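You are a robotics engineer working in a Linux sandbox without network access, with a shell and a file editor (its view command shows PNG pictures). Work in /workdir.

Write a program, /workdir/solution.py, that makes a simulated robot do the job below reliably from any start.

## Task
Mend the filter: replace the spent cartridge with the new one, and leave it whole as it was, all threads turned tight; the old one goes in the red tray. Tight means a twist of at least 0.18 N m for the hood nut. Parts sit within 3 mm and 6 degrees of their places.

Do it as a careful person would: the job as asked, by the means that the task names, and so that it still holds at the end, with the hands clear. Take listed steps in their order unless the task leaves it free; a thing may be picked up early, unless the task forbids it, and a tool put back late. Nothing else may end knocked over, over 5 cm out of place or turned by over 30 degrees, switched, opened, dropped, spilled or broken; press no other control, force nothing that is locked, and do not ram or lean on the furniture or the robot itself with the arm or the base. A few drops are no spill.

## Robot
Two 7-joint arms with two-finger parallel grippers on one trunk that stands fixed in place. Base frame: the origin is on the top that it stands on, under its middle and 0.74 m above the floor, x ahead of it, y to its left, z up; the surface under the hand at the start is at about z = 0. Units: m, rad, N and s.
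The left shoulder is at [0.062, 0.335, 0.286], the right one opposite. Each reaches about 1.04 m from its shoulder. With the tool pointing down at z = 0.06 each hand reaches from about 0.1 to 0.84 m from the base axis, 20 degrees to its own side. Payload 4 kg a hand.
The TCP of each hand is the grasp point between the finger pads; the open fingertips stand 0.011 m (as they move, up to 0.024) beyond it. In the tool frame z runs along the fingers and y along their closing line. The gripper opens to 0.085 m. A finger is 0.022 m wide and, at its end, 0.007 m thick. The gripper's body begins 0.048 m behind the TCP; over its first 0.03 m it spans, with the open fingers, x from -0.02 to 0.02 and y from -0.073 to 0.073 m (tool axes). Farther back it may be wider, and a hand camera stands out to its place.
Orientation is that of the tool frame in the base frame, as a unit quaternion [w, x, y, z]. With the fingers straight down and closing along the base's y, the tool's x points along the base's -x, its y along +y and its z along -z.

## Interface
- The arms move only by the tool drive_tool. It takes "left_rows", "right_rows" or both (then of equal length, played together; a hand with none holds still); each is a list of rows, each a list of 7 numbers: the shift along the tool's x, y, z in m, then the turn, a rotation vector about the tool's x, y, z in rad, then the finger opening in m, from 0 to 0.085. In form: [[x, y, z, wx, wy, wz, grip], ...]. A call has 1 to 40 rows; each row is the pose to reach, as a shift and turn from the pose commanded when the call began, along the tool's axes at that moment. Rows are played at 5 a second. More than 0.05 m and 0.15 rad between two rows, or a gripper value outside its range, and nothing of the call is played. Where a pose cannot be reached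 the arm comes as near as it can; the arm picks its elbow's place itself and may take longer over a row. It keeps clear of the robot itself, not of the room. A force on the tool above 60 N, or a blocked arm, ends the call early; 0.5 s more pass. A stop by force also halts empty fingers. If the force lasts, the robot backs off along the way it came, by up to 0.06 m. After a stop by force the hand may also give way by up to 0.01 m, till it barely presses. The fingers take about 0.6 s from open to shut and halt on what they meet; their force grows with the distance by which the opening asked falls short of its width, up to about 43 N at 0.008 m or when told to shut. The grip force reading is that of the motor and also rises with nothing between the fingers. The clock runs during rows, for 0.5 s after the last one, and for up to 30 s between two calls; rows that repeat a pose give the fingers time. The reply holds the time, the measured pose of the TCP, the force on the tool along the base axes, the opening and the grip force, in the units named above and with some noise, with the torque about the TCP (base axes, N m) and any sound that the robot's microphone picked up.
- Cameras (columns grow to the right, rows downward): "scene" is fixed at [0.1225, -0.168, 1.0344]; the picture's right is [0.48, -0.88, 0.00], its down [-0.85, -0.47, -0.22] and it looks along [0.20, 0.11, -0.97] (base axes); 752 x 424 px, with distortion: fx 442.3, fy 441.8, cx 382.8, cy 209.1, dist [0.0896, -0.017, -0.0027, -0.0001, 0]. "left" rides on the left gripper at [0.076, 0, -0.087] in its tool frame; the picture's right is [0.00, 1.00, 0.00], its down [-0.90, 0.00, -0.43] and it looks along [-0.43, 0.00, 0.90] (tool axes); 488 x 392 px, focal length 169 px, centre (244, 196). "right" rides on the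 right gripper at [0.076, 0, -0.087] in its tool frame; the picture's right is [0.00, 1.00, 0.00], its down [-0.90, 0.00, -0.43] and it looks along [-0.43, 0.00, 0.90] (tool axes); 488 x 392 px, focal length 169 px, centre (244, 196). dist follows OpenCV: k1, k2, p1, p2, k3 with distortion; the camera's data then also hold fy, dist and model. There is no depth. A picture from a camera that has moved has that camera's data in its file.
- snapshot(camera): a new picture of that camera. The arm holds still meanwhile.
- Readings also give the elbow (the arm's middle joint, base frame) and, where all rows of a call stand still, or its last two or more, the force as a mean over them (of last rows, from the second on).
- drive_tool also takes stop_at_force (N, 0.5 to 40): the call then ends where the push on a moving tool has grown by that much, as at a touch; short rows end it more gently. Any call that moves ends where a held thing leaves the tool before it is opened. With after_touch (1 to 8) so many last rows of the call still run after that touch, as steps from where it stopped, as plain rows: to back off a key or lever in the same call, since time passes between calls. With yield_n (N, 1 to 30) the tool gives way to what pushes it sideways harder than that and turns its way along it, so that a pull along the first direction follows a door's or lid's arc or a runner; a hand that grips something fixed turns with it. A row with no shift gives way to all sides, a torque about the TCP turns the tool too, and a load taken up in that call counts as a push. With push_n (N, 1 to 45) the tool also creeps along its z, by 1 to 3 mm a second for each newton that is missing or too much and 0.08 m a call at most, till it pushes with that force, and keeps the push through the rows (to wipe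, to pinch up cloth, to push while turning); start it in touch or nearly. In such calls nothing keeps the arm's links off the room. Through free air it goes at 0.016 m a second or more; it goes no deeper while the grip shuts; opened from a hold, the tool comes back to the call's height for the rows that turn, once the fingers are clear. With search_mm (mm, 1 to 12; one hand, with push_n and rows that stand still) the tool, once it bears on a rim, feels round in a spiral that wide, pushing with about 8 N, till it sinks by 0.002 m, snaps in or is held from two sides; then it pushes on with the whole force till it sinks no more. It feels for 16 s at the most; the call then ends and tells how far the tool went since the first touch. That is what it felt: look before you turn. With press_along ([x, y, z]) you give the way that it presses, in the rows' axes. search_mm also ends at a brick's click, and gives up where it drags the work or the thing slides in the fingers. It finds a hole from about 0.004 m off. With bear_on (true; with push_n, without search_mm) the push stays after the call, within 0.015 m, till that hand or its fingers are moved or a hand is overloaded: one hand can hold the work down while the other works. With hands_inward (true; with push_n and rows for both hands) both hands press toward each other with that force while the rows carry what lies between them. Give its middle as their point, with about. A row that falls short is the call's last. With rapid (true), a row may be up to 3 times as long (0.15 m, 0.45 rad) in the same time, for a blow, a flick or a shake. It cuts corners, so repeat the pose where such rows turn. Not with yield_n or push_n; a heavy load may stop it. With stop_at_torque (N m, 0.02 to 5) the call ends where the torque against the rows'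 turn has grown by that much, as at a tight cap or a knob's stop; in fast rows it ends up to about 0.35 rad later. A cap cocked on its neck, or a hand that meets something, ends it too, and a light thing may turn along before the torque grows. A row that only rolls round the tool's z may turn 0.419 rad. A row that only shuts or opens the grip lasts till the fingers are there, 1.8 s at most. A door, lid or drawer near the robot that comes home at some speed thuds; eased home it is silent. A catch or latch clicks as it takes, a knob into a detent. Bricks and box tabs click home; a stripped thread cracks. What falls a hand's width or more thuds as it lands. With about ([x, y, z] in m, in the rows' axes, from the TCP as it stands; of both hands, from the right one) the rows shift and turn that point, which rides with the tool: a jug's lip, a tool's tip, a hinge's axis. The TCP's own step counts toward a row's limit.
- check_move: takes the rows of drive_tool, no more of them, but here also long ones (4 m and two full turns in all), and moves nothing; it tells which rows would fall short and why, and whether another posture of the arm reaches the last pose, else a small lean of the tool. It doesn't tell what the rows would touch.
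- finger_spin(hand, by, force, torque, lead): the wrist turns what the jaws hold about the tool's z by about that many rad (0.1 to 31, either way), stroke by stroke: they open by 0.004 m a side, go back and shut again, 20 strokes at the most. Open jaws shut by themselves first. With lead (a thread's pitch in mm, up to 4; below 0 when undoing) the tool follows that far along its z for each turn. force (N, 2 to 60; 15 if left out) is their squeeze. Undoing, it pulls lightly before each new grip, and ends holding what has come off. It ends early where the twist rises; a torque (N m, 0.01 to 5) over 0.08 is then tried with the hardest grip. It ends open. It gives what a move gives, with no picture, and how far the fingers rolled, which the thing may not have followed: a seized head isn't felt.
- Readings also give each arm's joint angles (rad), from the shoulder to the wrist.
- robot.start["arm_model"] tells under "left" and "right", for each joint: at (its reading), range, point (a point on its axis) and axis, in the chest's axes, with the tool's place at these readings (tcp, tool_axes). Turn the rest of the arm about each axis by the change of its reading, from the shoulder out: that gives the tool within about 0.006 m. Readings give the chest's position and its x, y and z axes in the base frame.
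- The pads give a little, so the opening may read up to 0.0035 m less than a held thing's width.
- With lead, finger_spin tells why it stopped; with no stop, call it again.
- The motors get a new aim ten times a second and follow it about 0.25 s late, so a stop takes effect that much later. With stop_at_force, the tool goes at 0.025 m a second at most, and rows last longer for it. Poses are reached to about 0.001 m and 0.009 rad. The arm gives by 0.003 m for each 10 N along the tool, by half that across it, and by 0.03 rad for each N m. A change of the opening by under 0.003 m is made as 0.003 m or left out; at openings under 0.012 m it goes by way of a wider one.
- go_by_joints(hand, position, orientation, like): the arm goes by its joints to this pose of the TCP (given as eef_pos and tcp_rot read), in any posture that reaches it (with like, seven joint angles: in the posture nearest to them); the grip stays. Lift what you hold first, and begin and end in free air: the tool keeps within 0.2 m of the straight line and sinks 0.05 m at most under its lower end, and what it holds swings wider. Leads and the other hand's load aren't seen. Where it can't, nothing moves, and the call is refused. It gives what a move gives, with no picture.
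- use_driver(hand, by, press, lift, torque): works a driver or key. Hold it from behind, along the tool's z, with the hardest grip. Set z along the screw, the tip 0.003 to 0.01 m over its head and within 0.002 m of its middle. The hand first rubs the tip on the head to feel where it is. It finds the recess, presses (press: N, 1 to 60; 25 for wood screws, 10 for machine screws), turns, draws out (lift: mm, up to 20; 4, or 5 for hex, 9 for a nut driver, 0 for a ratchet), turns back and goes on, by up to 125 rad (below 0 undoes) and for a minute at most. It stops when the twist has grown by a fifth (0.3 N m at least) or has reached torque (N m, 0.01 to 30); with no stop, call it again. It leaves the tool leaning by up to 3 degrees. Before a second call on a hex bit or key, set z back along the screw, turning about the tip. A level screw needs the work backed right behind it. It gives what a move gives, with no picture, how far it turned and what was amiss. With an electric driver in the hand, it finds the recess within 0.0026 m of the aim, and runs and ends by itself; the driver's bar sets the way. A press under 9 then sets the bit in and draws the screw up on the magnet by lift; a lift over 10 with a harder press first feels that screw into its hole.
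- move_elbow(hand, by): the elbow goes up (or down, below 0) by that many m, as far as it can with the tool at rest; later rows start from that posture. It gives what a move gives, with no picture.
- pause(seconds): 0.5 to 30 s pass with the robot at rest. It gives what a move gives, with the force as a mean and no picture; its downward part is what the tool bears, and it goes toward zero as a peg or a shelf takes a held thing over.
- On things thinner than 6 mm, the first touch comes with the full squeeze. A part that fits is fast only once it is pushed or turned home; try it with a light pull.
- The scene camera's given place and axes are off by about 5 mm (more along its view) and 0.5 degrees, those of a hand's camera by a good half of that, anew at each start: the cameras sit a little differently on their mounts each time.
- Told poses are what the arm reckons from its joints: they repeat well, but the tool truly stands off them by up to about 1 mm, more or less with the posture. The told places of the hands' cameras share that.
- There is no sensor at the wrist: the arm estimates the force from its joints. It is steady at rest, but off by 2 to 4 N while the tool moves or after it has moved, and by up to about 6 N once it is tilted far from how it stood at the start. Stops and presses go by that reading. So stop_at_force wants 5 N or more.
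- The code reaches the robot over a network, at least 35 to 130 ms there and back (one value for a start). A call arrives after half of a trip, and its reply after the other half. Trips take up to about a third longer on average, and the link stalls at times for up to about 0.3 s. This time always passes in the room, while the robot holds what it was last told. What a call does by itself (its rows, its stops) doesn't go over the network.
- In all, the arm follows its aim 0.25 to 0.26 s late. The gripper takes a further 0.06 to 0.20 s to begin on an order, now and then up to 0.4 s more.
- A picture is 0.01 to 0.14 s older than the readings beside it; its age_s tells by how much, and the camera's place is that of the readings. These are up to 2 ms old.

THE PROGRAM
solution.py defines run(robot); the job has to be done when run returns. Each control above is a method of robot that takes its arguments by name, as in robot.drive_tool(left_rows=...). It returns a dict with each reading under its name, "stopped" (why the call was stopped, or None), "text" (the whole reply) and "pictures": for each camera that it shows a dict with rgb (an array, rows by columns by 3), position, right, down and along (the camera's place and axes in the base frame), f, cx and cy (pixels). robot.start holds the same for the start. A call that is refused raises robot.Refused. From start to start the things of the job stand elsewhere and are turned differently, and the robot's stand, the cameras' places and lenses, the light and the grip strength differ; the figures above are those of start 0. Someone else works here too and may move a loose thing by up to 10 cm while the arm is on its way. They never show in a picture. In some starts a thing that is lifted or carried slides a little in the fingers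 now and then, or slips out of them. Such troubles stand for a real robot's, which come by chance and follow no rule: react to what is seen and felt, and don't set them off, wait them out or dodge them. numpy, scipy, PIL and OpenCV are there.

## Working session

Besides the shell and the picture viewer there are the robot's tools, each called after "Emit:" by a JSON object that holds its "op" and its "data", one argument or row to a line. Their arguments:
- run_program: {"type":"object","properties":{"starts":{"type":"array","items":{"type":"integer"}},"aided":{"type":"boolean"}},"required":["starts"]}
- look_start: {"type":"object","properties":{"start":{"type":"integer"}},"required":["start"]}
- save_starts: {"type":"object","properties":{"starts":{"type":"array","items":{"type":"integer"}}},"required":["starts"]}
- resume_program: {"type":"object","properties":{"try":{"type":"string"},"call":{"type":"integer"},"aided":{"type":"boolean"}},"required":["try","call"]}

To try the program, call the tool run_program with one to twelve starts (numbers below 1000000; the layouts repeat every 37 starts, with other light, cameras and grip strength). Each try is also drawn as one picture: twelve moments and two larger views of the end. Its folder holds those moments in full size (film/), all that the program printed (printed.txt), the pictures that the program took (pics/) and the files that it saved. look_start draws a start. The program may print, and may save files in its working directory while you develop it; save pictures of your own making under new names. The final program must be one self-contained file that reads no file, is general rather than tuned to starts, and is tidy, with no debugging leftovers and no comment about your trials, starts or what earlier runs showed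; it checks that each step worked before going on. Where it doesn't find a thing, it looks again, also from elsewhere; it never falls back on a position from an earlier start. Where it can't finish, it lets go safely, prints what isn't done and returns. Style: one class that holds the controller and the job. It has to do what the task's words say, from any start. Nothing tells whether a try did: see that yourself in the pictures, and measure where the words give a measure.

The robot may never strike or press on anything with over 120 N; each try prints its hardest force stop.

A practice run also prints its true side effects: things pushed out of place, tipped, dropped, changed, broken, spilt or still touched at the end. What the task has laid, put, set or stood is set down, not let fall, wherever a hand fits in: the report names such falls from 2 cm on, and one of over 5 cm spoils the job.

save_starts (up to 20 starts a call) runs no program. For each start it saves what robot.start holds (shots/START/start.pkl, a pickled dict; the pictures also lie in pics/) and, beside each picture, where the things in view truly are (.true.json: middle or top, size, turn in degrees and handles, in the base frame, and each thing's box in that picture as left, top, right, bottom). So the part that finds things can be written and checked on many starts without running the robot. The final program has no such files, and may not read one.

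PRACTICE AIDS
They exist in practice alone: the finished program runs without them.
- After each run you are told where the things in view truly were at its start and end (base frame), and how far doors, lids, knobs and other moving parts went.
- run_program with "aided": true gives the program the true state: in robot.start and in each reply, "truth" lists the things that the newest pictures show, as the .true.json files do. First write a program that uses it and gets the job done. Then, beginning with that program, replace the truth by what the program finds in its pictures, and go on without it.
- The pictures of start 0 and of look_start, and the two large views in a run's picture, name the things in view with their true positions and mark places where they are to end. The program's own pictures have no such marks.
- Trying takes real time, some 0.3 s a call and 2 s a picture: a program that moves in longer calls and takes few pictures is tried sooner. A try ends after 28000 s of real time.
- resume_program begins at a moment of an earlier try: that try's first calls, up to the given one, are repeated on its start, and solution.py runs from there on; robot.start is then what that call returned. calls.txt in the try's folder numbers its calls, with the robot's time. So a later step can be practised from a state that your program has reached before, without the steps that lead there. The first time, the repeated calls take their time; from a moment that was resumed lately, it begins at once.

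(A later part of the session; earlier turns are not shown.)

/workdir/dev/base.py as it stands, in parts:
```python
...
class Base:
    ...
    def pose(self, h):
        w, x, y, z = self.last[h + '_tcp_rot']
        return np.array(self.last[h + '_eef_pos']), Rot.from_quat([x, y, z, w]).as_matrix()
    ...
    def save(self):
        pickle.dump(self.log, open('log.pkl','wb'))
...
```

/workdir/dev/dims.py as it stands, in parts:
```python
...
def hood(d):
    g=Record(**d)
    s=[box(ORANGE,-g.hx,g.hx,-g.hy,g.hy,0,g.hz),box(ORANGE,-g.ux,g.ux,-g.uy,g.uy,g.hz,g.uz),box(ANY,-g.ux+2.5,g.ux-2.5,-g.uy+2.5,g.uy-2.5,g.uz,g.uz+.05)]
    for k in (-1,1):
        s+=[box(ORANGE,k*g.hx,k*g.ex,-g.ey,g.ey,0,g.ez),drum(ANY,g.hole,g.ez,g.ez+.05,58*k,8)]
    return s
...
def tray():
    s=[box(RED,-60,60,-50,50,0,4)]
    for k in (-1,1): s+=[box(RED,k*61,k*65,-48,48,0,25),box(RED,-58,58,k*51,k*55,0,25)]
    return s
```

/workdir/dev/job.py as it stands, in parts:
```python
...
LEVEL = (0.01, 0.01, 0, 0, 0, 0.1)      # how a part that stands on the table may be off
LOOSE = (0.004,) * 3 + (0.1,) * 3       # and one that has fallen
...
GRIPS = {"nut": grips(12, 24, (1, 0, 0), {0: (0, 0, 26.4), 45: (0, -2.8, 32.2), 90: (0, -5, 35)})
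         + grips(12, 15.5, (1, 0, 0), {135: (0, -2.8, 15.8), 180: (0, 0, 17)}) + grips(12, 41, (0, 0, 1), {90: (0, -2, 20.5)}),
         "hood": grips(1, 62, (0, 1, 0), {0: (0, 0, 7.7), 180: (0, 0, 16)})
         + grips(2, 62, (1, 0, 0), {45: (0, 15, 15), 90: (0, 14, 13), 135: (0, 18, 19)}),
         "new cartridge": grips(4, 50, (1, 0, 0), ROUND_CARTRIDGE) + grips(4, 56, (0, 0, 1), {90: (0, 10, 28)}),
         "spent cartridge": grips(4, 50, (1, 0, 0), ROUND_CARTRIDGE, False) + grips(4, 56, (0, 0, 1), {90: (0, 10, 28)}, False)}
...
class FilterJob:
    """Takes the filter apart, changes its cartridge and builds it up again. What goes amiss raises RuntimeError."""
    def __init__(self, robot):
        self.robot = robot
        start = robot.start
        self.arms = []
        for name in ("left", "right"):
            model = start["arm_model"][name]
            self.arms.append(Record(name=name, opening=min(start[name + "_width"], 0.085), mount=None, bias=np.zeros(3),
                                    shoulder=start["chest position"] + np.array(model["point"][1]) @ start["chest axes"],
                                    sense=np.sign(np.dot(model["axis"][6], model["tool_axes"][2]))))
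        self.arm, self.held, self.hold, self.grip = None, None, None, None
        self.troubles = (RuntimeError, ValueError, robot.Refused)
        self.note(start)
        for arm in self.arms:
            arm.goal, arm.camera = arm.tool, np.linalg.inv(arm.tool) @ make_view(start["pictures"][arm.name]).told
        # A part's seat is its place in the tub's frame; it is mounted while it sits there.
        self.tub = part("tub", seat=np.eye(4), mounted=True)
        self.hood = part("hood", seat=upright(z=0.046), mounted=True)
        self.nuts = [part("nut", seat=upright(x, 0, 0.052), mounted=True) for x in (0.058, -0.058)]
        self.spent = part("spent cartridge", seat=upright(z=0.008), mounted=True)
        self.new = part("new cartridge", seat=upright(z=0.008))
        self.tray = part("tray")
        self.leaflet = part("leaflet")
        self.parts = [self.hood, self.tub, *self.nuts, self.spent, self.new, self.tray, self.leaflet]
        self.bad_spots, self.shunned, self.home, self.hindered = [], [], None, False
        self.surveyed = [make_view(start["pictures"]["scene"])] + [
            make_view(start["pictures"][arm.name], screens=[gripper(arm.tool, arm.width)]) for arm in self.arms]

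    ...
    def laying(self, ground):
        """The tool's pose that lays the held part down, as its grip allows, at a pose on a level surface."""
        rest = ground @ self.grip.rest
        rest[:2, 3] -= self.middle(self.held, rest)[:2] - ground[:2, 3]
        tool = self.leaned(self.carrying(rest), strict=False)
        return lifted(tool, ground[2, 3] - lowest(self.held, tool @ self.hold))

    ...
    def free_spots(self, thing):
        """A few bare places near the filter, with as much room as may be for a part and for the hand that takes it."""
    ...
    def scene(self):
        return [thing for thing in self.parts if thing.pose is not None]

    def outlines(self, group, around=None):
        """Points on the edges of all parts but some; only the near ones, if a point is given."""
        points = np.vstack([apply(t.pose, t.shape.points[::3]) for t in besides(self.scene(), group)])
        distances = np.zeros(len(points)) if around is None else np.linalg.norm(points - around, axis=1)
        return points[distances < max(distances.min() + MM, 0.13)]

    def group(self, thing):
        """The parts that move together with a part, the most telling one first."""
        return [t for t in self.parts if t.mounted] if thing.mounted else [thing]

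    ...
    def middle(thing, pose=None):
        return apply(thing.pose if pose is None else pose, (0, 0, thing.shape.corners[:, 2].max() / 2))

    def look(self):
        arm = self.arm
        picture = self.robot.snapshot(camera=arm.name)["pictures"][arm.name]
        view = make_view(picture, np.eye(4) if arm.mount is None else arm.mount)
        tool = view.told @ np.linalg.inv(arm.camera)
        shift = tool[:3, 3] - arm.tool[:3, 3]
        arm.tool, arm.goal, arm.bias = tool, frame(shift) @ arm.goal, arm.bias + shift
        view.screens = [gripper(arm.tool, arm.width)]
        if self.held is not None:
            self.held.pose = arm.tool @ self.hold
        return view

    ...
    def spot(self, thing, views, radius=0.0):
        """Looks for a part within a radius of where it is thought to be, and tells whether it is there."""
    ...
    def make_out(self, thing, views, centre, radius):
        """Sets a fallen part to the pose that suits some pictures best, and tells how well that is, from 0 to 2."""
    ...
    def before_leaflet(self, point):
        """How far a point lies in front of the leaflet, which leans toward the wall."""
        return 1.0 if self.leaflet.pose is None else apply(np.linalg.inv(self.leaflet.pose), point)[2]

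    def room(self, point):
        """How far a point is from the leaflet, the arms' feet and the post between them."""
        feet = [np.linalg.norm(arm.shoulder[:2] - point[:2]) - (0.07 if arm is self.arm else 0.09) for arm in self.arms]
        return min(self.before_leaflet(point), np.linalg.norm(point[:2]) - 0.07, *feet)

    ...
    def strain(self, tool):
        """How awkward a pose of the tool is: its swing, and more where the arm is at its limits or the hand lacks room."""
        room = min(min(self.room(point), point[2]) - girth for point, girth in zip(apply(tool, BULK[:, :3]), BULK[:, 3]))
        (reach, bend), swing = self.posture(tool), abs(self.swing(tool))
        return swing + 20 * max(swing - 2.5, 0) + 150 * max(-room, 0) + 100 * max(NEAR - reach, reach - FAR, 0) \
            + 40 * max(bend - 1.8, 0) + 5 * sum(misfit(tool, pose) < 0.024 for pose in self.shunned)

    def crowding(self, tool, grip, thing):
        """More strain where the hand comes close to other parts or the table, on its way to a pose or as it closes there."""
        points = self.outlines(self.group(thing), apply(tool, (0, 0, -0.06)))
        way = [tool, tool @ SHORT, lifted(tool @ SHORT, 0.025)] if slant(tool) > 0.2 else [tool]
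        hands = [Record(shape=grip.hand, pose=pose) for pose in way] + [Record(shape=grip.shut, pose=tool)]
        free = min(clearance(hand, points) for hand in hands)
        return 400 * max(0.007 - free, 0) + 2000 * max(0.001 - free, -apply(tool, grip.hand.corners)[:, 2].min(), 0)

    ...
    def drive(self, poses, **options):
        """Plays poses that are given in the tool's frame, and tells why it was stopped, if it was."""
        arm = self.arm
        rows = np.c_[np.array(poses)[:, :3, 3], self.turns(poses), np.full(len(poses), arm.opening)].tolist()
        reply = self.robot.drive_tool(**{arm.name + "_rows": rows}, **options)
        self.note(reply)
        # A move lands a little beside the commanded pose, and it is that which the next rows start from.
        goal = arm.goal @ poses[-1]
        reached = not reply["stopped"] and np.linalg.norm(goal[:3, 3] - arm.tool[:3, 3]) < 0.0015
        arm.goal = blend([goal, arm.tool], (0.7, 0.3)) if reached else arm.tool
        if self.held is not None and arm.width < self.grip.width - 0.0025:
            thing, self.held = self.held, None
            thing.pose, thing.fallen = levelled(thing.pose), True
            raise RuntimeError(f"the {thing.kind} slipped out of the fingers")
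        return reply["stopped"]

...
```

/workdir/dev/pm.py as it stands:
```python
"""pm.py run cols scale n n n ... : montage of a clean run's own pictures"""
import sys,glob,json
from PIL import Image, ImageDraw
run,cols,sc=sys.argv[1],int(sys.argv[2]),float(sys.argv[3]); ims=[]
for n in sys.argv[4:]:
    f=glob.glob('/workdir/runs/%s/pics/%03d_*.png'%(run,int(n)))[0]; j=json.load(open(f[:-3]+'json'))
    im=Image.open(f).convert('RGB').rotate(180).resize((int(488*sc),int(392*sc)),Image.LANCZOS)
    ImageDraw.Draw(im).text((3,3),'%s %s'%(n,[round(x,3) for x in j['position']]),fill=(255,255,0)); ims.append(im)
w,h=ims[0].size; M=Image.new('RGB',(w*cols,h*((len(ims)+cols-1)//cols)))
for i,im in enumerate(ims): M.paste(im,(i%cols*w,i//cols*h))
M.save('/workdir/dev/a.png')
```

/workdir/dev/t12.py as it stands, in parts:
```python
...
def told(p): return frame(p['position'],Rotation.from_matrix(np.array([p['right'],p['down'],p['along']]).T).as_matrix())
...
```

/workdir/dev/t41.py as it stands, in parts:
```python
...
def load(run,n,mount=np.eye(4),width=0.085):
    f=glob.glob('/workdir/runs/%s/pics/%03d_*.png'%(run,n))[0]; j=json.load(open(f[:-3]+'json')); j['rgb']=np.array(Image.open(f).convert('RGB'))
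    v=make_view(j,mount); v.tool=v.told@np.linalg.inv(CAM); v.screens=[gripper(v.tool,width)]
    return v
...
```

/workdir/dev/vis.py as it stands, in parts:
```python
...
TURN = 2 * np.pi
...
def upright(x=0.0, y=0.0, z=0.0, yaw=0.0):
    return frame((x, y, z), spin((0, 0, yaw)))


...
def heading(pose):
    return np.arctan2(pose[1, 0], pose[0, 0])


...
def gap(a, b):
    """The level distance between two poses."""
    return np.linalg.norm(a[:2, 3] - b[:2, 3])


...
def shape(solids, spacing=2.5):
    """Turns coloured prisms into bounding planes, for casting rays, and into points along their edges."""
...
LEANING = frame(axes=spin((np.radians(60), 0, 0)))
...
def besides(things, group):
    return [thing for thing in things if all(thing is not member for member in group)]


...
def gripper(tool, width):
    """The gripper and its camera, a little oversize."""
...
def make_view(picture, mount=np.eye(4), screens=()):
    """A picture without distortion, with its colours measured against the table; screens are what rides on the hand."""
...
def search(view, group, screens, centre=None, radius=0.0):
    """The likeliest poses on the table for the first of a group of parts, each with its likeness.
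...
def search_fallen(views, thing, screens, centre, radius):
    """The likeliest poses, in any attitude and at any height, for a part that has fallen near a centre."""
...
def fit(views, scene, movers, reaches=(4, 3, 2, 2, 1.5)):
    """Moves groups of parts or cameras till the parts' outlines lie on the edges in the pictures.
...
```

View /workdir/dev/b.png

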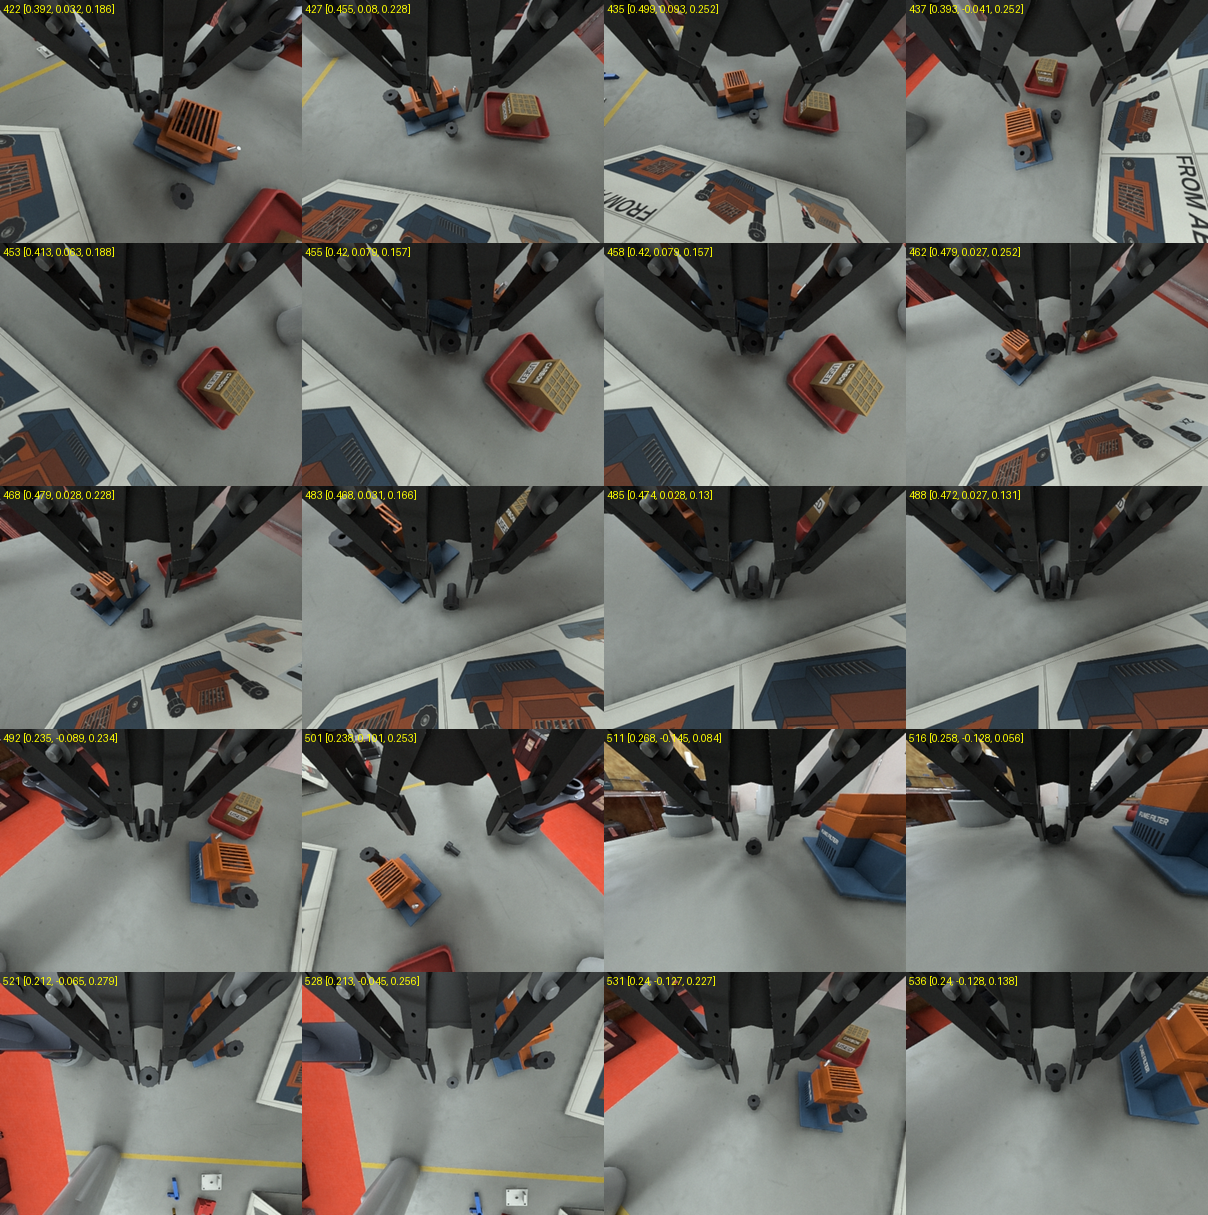

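View /workdir/dev/c.png

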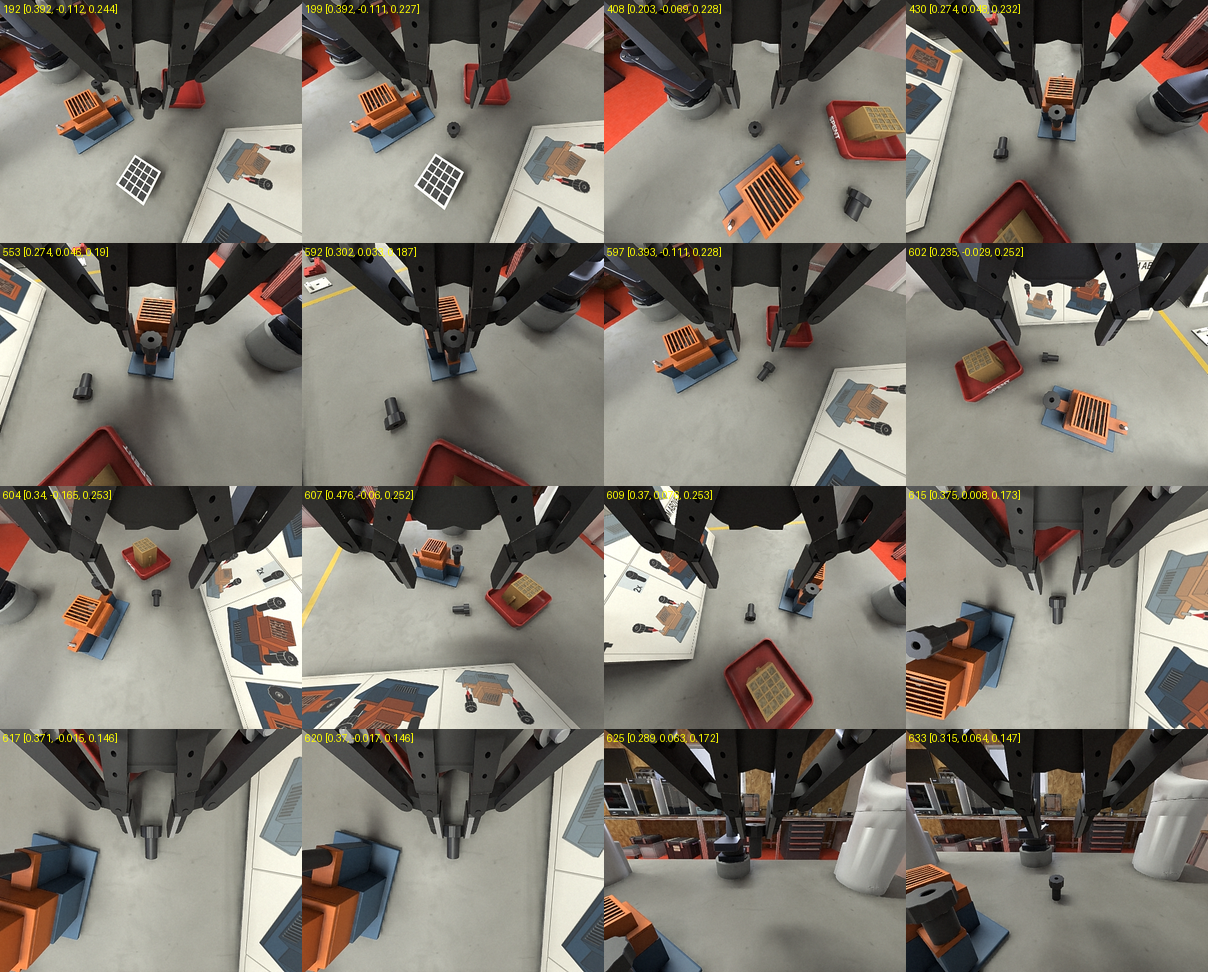

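```bash
cd /workdir && cat > dev/t51.py <<'E'
"""offline replay on a clean run's pictures"""
import sys,json,glob,pickle; sys.path.insert(0,'/workdir/dev')
import numpy as np
from PIL import Image
np.set_printoptions(suppress=True,linewidth=200,precision=3)
exec(open('/workdir/dev/vis.py').read()+open('/workdir/dev/job.py').read())
def pic(run,n):
    f=glob.glob('/workdir/runs/%s/pics/%03d_*.png'%(run,n))[0]; j=json.load(open(f[:-3]+'json')); j['rgb']=np.array(Image.open(f).convert('RGB')); return j
def setup(run,cal,tubxy,yaw):
    st=dict(pickle.load(open('/workdir/shots/0/start.pkl','rb')))
    class R: Refused=KeyError; start=st
    j=FilterJob(R()); j.arm=j.arms[0]
    def view(n,w,mount=np.eye(4)):
        v=make_view(pic(run,n),mount); v.tool=v.told@np.linalg.inv(j.arm.camera); v.screens=[gripper(v.tool,w)]; return v
    g=j.group(j.tub)
    for t in g: t.pose=upright(*tubxy,0,np.radians(yaw))@t.seat
    vs=[view(n,.085) for n in cal]
    fit(vs,j.scene(),[(g,LEVEL),(vs,(.003,)*3+(.006,)*3)],(5,4,3,2,2,1.5,1.5))
    mount=np.linalg.inv(vs[0].told)@vs[0].pose
    print('mount',mount[:3,3]*1e3,j.tub.fitted,j.tub.pose[:3,3])
    return j,lambda n,w:view(n,w,mount)
def show(p): return '%s tilt %.0f'%(p[:3,3]*1e3,np.degrees(np.arccos(np.clip(p[2,2],-1,1))))
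if __name__=='__main__':
    run='043_start569822'
    j,view=setup(run,(7,10,12,15),(.298,.019),-71)
    j.tray.pose=upright(.333,.223,0,np.radians(-96)); j.spent.mounted=False; j.spent.pose=upright(.335,.224,.004,np.radians(-6))
    j.new.mounted=True; j.new.pose=j.tub.pose@j.new.seat
    j.leaflet.pose=upright(.52,.07,0,np.radians(-98))@LEANING
    nut=j.nuts[1] if j.nuts[1].pose[1,3]>j.nuts[0].pose[1,3] else j.nuts[0]
    nut.mounted=False; nut.pose=upright(.383,.04,0)
    print('tub',j.spot(j.tub,[view(422,.038)]),show(j.tub.pose),np.degrees(heading(j.tub.pose)))
    v=view(427,.038)
    others=besides(j.scene(),[nut])
    for sc,p in search(v,[nut],v.screens+besides(others,[j.tray]),nut.pose[:2,3],.14):
        nut.pose=p; fit([v],j.scene(),[([nut],LEVEL)]); print('search %.2f fitted %.2f'%(sc,nut.fitted),show(nut.pose))
    nut.pose=upright(.383,.04,0)
    for ns,rad in (((433,435,437,439),.2),((441,443,445,447),.06)):
        vs=[view(n,.085) for n in ns]; c=j.middle(nut)
        screens=[t for t in besides(others,[j.hood,j.tray]) if t.kind=='nut' or not t.mounted]
        for sc,p in search_fallen(vs,nut,screens,c,rad):
            keep=nut.pose; nut.pose=p; fit(vs,j.scene(),[([nut],LOOSE)]); print(ns,'%.2f %.2f'%(sc,nut.fitted),show(p),'->',show(nut.pose)); nut.pose=keep
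        print('merit',j.make_out(nut,vs,c,rad),show(nut.pose))
E
OMP_NUM_THREADS=1 python dev/t51.py
```

```text
mount [-1.817  0.975 -2.524] 0.582848151162621 [ 0.299  0.019 -0.   ]
tub True [319.537  30.399  -0.   ] tilt 0 -67.56295582129263
search 0.64 fitted 0.28 [393.297  82.635   0.   ] tilt 0
search 0.53 fitted 0.15 [529.297 189.435   0.   ] tilt 0
search 0.50 fitted 0.18 [337.182 113.15   -0.   ] tilt 0
(433, 435, 437, 439) 0.61 0.58 [389.895  95.529   3.134] tilt 31 -> [386.8    92.626   2.302] tilt 24
(433, 435, 437, 439) 0.61 0.57 [389.573  94.768   2.976] tilt 30 -> [386.092  92.487   2.197] tilt 23
(433, 435, 437, 439) 0.57 0.38 [392.864 107.371   6.405] tilt 69 -> [395.09  108.749   5.905] tilt 69
(433, 435, 437, 439) 0.57 0.26 [391.724 107.72    7.204] tilt 69 -> [392.18  107.434  11.183] tilt 70
(433, 435, 437, 439) 0.64 0.38 [383.342  81.174  42.038] tilt 174 -> [383.802  80.57   41.866] tilt 176
(433, 435, 437, 439) 0.65 0.40 [383.015  80.681  41.743] tilt 173 -> [383.966  79.662  41.754] tilt 176
merit 1.1865973476530314 [386.8    92.626   2.302] tilt 24
(441, 443, 445, 447) 0.64 0.55 [390.948  97.663   3.706] tilt 36 -> [387.103  94.356   3.627] tilt 27
(441, 443, 445, 447) 0.64 0.55 [391.881  97.281   3.774] tilt 37 -> [387.478  94.5     3.641] tilt 27
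(441, 443, 445, 447) 0.60 0.28 [391.591 107.974   6.198] tilt 66 -> [392.08  109.338   5.621] tilt 66
(441, 443, 445, 447) 0.62 0.32 [391.127 104.202   5.225] tilt 52 -> [392.381 104.422   6.197] tilt 52
(441, 443, 445, 447) 0.66 0.40 [382.5    82.102  42.123] tilt 175 -> [383.552  81.402  42.185] tilt 179
(441, 443, 445, 447) 0.66 0.40 [383.211  80.262  42.045] tilt 171 -> [383.661  78.629  41.762] tilt 174
merit 1.1861283673264031 [387.478  94.5     3.641] tilt 27
```

```bash
cd /workdir && ls runs/043_start63991/film && python - <<'E'
import glob,cv2,numpy as np,json
fs=sorted(glob.glob('runs/043_start63991/film/*.png'))
ims=[cv2.imread(f) for f in fs]; h,w=ims[0].shape[:2]; print(w,h)
k=w/320
crops=[cv2.resize(im[int(60*k):int(135*k),int(160*k):int(240*k)],(320,300),interpolation=cv2.INTER_CUBIC) for im in ims]
for c,f in zip(crops,fs): cv2.putText(c,f.split('/')[-1],(3,14),0,.5,(0,255,255))
cv2.imwrite('dev/b.png',np.vstack([np.hstack(crops[i:i+4]) for i in (0,4,8)]))
last=None
for f in sorted(glob.glob('runs/043_start63991/pics/*.json')):
    d=json.load(open(f)); p=np.array(d['position'])
    if last is None or np.linalg.norm(p-last)>.03: print(f.split('/')[-1][:5], np.round(p,2), end=' | ')
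    last=p
E
```

```text
00_0s.png
01_48s.png
02_74s.png
03_114s.png
04_148s.png
05_212s.png
06_268s.png
07_373s.png
08_463s.png
09_640s.png
10_752s.png
11_854s.png
640 400
000_l [0.36 0.14 0.35] | 000_r [ 0.4  -0.27  0.35] | 000_s [-0.23 -1.45  0.61] | 007_l [0.11 0.03 0.23] | 010_l [ 0.18 -0.13  0.23] | 012_l [ 0.34 -0.06  0.23] | 015_l [0.27 0.1  0.23] | 019_l [0.18 0.05 0.23] | 024_l [0.18 0.05 0.19] | 089_l [0.27 0.11 0.21] | 092_l [ 0.37 -0.11  0.25] | 102_l [ 0.14 -0.04  0.23] | 106_l [ 0.14 -0.04  0.19] | 164_l [ 0.24 -0.    0.21] | 167_l [ 0.23 -0.21  0.24] | 176_l [ 0.2  -0.09  0.23] | 178_l [ 0.2  -0.09  0.19] | 180_l [ 0.2  -0.09  0.16] | 189_l [0.4  0.04 0.23] | 198_l [ 0.2  -0.09  0.23] | 200_l [ 0.2  -0.09  0.19] | 202_l [ 0.2  -0.09  0.16] | 212_l [0.21 0.24 0.24] | 214_l [0.3  0.2  0.22] | 225_l [ 0.32 -0.32  0.23] | 227_l [ 0.35 -0.23  0.23] | 229_l [ 0.35 -0.23  0.18] | 231_l [ 0.35 -0.23  0.15] | 237_l [ 0.22 -0.02  0.23] | 239_l [ 0.2  -0.08  0.24] | 242_l [ 0.2  -0.09  0.2 ] | 249_l [0.4  0.04 0.23] | 251_l [0.4  0.04 0.15] | 253_l [0.4  0.04 0.11] | 260_l [ 0.23 -0.02  0.23] | 262_l [ 0.2  -0.09  0.23] | 264_l [ 0.2  -0.09  0.19] | 269_l [ 0.2  -0.09  0.23] | 272_l [ 0.36 -0.12  0.23] | 274_l [ 0.36 -0.12  0.17] | 276_l [ 0.36 -0.12  0.14] | 282_l [0.24 0.04 0.24] | 284_l [0.32 0.01 0.24] | 286_l [0.32 0.01 0.21] | 294_l [0.26 0.11 0.23] | 298_l [0.26 0.11 0.2 ] | 391_l [0.26 0.11 0.19] | 406_l [0.26 0.11 0.19] | 427_l [ 0.24 -0.21  0.23] | 429_l [ 0.24 -0.21  0.17] | 432_l [ 0.24 -0.21  0.14] | 438_l [ 0.21 -0.07  0.25] | 440_l [ 0.28 -0.09  0.25] | 442_l [ 0.28 -0.09  0.21] | 449_l [ 0.24 -0.    0.23] | 453_l [ 0.24 -0.    0.2 ] | 529_l [ 0.24 -0.    0.19] | 558_l [ 0.24 -0.    0.19] | 575_l [ 0.3  -0.05  0.23] | 577_l [ 0.2  -0.09  0.23] | 580_l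 [ 0.2  -0.09  0.19] | 582_l [ 0.2  -0.09  0.16] | 590_l [ 0.3  -0.05  0.23] | 
```

View /workdir/dev/b.png

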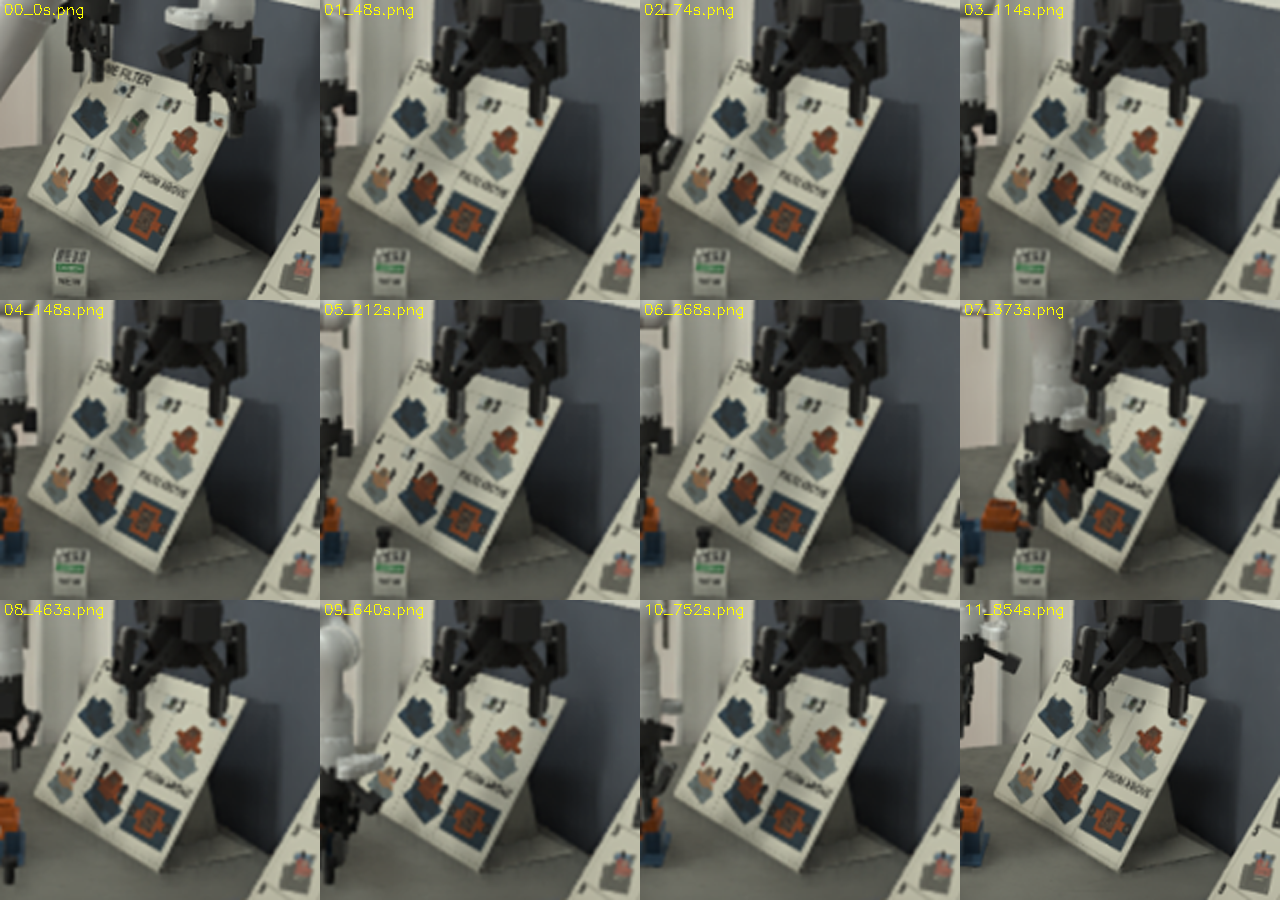

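```bash
cd /workdir && ls runs/043_start63991/pics | grep png | sed 's/_left.png//g' | awk '$1>170 && $1<262' | tr '\n' ' '; awk '$2>255 && $2<380' runs/043_start63991/calls.txt | tr '\n' ';' | sed 's/drive_tool/d/g; s/snapshot/S/g' | cut -c1-1500; python dev/pm.py 043_start63991 3 0.85 186 189 195 249 251 253
```

```text
174 176 178 180 183 185 189 195 198 200 202 205 207 212 214 220 222 225 227 229 231 234 237 239 242 247 249 251 253 257 260 117 256.8 s d;118 256.8 s S;119 258.0 s d;120 259.2 s d;121 263.5 s d;122 268.2 s d;123 268.3 s S;124 269.4 s d;125 270.6 s d;126 274.9 s d;127 279.4 s d;128 279.4 s S;129 280.6 s d;130 281.8 s d;131 286.0 s d;132 287.4 s d;133 287.4 s S;134 289.1 s d;135 293.6 s d;136 293.6 s S;137 298.5 s d;138 300.6 s d;139 301.8 s d;140 302.8 s d;141 304.7 s d;142 304.8 s S;143 306.9 s d;144 307.0 s S;145 309.7 s d;146 309.7 s S;147 312.1 s d;148 312.1 s S;149 313.3 s d;150 315.0 s d;151 315.1 s S;152 316.6 s d;153 316.7 s S;154 318.6 s d;155 321.7 s d;156 321.8 s S;157 327.1 s d;158 328.6 s d;159 329.9 s d;160 331.1 s d;161 333.4 s d;162 333.5 s S;163 336.5 s d;164 336.6 s S;165 339.3 s d;166 339.4 s S;167 341.7 s d;168 341.8 s S;169 342.9 s d;170 344.5 s d;171 344.6 s S;172 346.0 s d;173 346.1 s S;174 348.2 s d;175 352.9 s d;176 354.3 s d;177 354.3 s S;178 358.3 s d;179 358.4 s S;180 362.1 s d;181 364.0 s d;182 365.1 s d;183 366.4 s d;184 368.2 s d;185 368.2 s S;186 369.4 s d;187 369.4 s S;188 373.1 s d;189 373.1 s S;190 375.3 s d;191 375.4 s S;192 378.3 s d;193 378.4 s S;Traceback (most recent call last):
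  File "/workdir/dev/pm.py", line 6, in <module>
    f=glob.glob('/workdir/runs/%s/pics/%03d_*.png'%(run,int(n)))[0]; j=json.load(open(f[:-3]+'json'))
      ~~~~~~~~~~~~~~~~~~~~~~~~~~~~~~~~~~~~~~~~~~~~~~~~~~~~~~~~~~^^^
IndexError: list index out of range
```

View /workdir/dev/a.png

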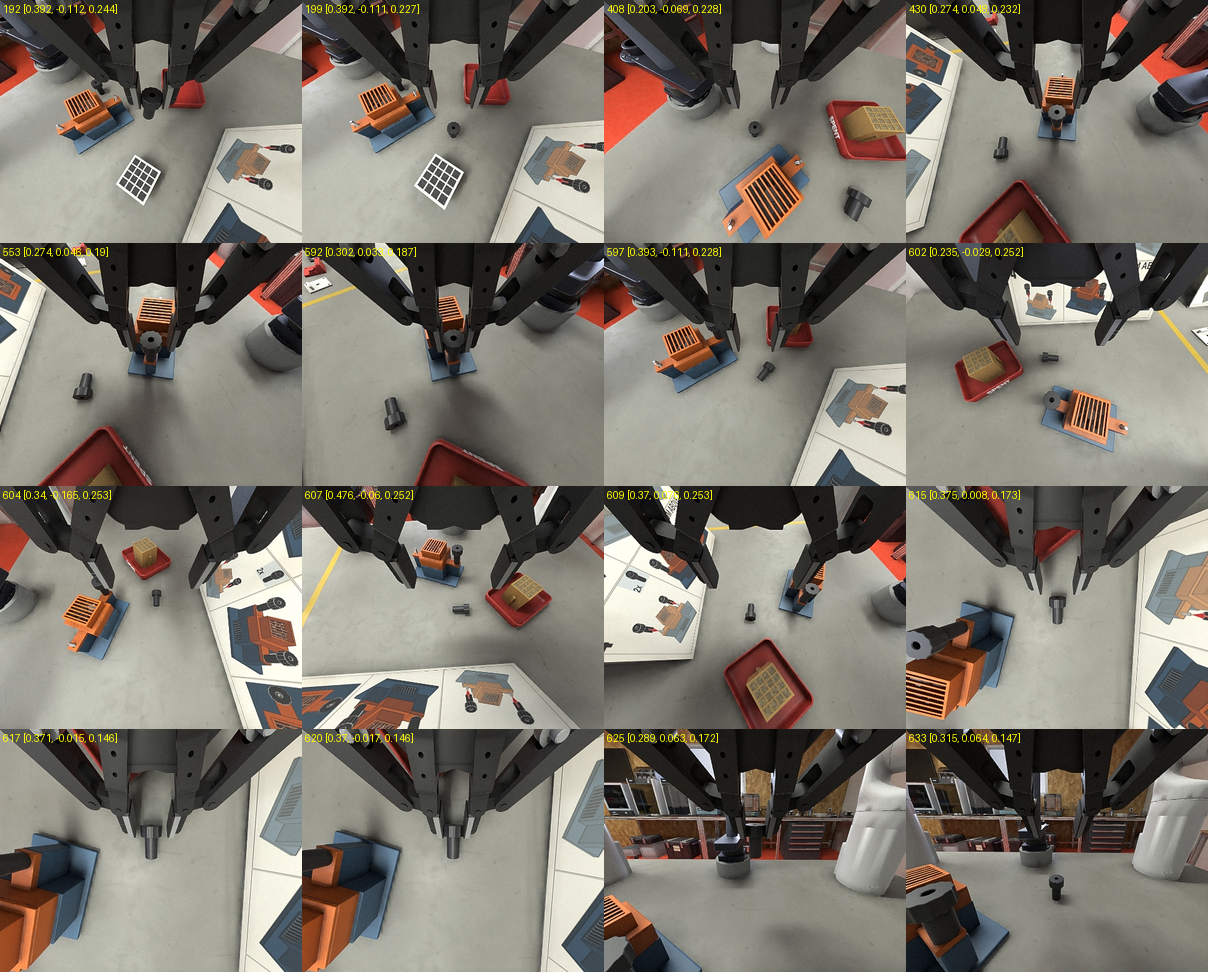

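```bash
cd /workdir && python dev/pm.py 043_start63991 3 0.85 176 189 195 198 249 253 && python - <<'E'
import json
for n in (189,195,249,253):
    d=json.load(open('/workdir/runs/043_start63991/pics/%03d_left.json'%n)); print(n,d['position'],d['right'],d['along'])
E
cp dev/a.png dev/b.png
```

```text
189 [0.3996, 0.0416, 0.2281] [-0.5004, -0.8658, -0.0007] [-0.3683, 0.2135, -0.9048]
195 [0.4002, 0.0419, 0.2281] [-0.4963, -0.8682, 0.0003] [-0.371, 0.2117, -0.9042]
249 [0.3979, 0.043, 0.2278] [-0.4916, -0.8709, -0.0011] [-0.3734, 0.2118, -0.9031]
253 [0.3983, 0.0417, 0.1138] [-0.4931, -0.87, -0.0012] [-0.3731, 0.2127, -0.9031]
```

View /workdir/dev/b.png

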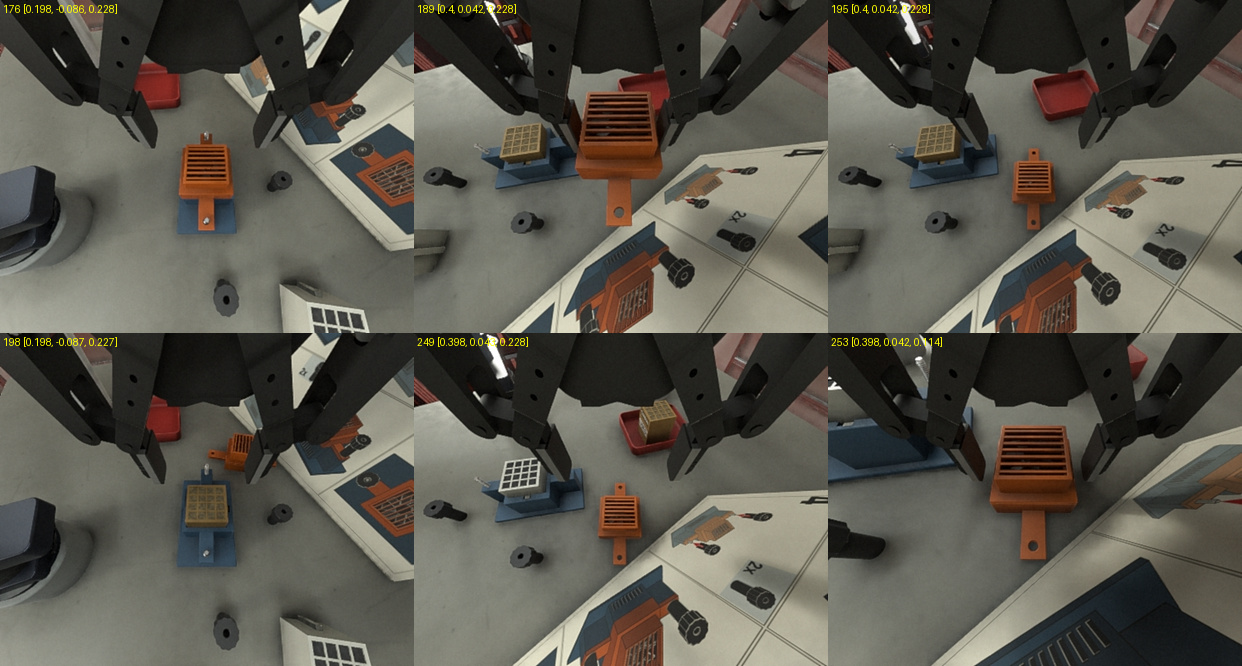

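Emit:
{"op": "save_starts", "data": {
  "starts": [63991,569822]
}}

```text
shots/63991: start.pkl, pics/000_scene.true.json, pics/000_right.true.json, pics/000_left.true.json
shots/569822: start.pkl, pics/000_scene.true.json, pics/000_right.true.json, pics/000_left.true.json
```

```bash
cd /workdir && cat > dev/t52.py <<'E'
import sys; sys.path.insert(0,'/workdir/dev')
from t51 import *
run='043_start63991'
st=pickle.load(open('/workdir/shots/63991/start.pkl','rb'))
class R: Refused=KeyError; start=st
j=FilterJob(R()); j.arm=j.arms[0]
for t in (j.leaflet,j.tub,j.tray,j.new): print(t.kind,j.spot(t,j.surveyed,.8), None if t.pose is None else (t.pose[:3,3],round(np.degrees(heading(t.pose)))))
j2,view=setup(run,(7,10,12,15),(.226,-.017),-115)
j.surveyed+=[view(n,.085) for n in (7,10,12,15)]
est=j.leaflet.pose
for n,w in ((12,.085),(92,.024),(176,.082),(189,.062),(195,.078),(249,.082)):
    j.leaflet.pose=est; v=view(n,w); ok=j.spot(j.leaflet,[v]); print(n,ok,j.leaflet.pose[:3,3],np.degrees(heading(j.leaflet.pose)).round(1),'room at spot %.3f'%j.before_leaflet((.333,.08,0)))
j.leaflet.pose=est; print('estimate: room at spot %.3f'%j.before_leaflet((.333,.08,0)))
for nut,p in zip(j.nuts,((.305,-.06),(.20,-.14))): nut.mounted=False; nut.pose=upright(*p)
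j.grip=GRIPS['hood'][0]; j.held=j.hood; j.hood.mounted=False; j.hold=np.linalg.inv(j.grip.pose)
for s in j.free_spots(j.hood):
    cs=[]
    for k in range(12):
        g=upright(*s,0,k*TURN/12); tool=j.laying(g); cs.append((j.strain(tool)+j.crowding(tool,j.grip,j.hood)+10*gap(g,j.tub.pose),j.strain(tool),j.crowding(tool,j.grip,j.hood),k))
    print(s,'room %.3f near %.3f'%(j.room(np.r_[s,0]),np.linalg.norm(j.outlines([j.hood])[:,:2]-s,axis=1).min()),np.round(min(cs),2))
E
OMP_NUM_THREADS=1 python dev/t52.py
```

```text
leaflet True (array([ 0.412,  0.032, -0.   ]), -85)
tub True (array([ 0.222, -0.016, -0.   ]), 65)
tray False None
new cartridge True (array([ 0.281, -0.203, -0.   ]), -26)
mount [-1.409  2.672  2.049] 0.6357518795159244 [ 0.226 -0.016  0.   ]
12 False [ 0.412  0.032 -0.   ] -85.3 room at spot 0.065
92 False [ 0.412  0.032 -0.   ] -85.3 room at spot 0.065
176 False [ 0.412  0.032 -0.   ] -85.3 room at spot 0.065
189 False [ 0.412  0.032 -0.   ] -85.3 room at spot 0.065
195 False [ 0.412  0.032 -0.   ] -85.3 room at spot 0.065
249 False [ 0.412  0.032 -0.   ] -85.3 room at spot 0.065
estimate: room at spot 0.065
[0.302 0.124] room 0.089 near 0.090 [1.81 0.2  0.   5.  ]
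[ 0.107 -0.131] room 0.099 near 0.081 [1.73 0.11 0.   3.  ]
[0.137 0.049] room 0.075 near 0.064 [2.61 1.54 0.   5.  ]
[ 0.347 -0.131] room 0.068 near 0.068 [2.25 0.55 0.   3.  ]
[0.332 0.079] room 0.066 near 0.065 [1.69 0.23 0.   5.  ]
[ 0.137 -0.191] room 0.074 near 0.069 [4.19 1.32 0.92 4.  ]
```

```bash
cd /workdir && python - <<'E'
import glob,json
from PIL import Image,ImageDraw
run='043_start569822'; out=[]
for n,box in ((391,(150,150,390,390)),(412,(150,150,390,390)),(418,(150,150,390,390)),(422,(150,130,390,370)),(427,(170,140,290,260)),(433,(180,120,300,240)),(435,(180,120,300,240)),(437,(180,130,300,250)),(439,(180,130,300,250)),(441,(180,130,300,250)),(445,(180,130,300,250)),(453,(180,130,300,250))):
    f=glob.glob('runs/%s/pics/%03d_*.png'%(run,n))[0]; j=json.load(open(f[:-3]+'json'))
    im=Image.open(f).convert('RGB').rotate(180).crop(box).resize((300,300),Image.BICUBIC).point(lambda v:255*(v/255)**.7)
    ImageDraw.Draw(im).text((3,3),'%d %s'%(n,[round(x,3) for x in j['position']]),fill=(255,255,0)); out.append(im)
M=Image.new('RGB',(1200,900))
for i,im in enumerate(out): M.paste(im,(i%4*300,i//4*300))
M.save('dev/b.png')
E
```

```text
(no output)
```

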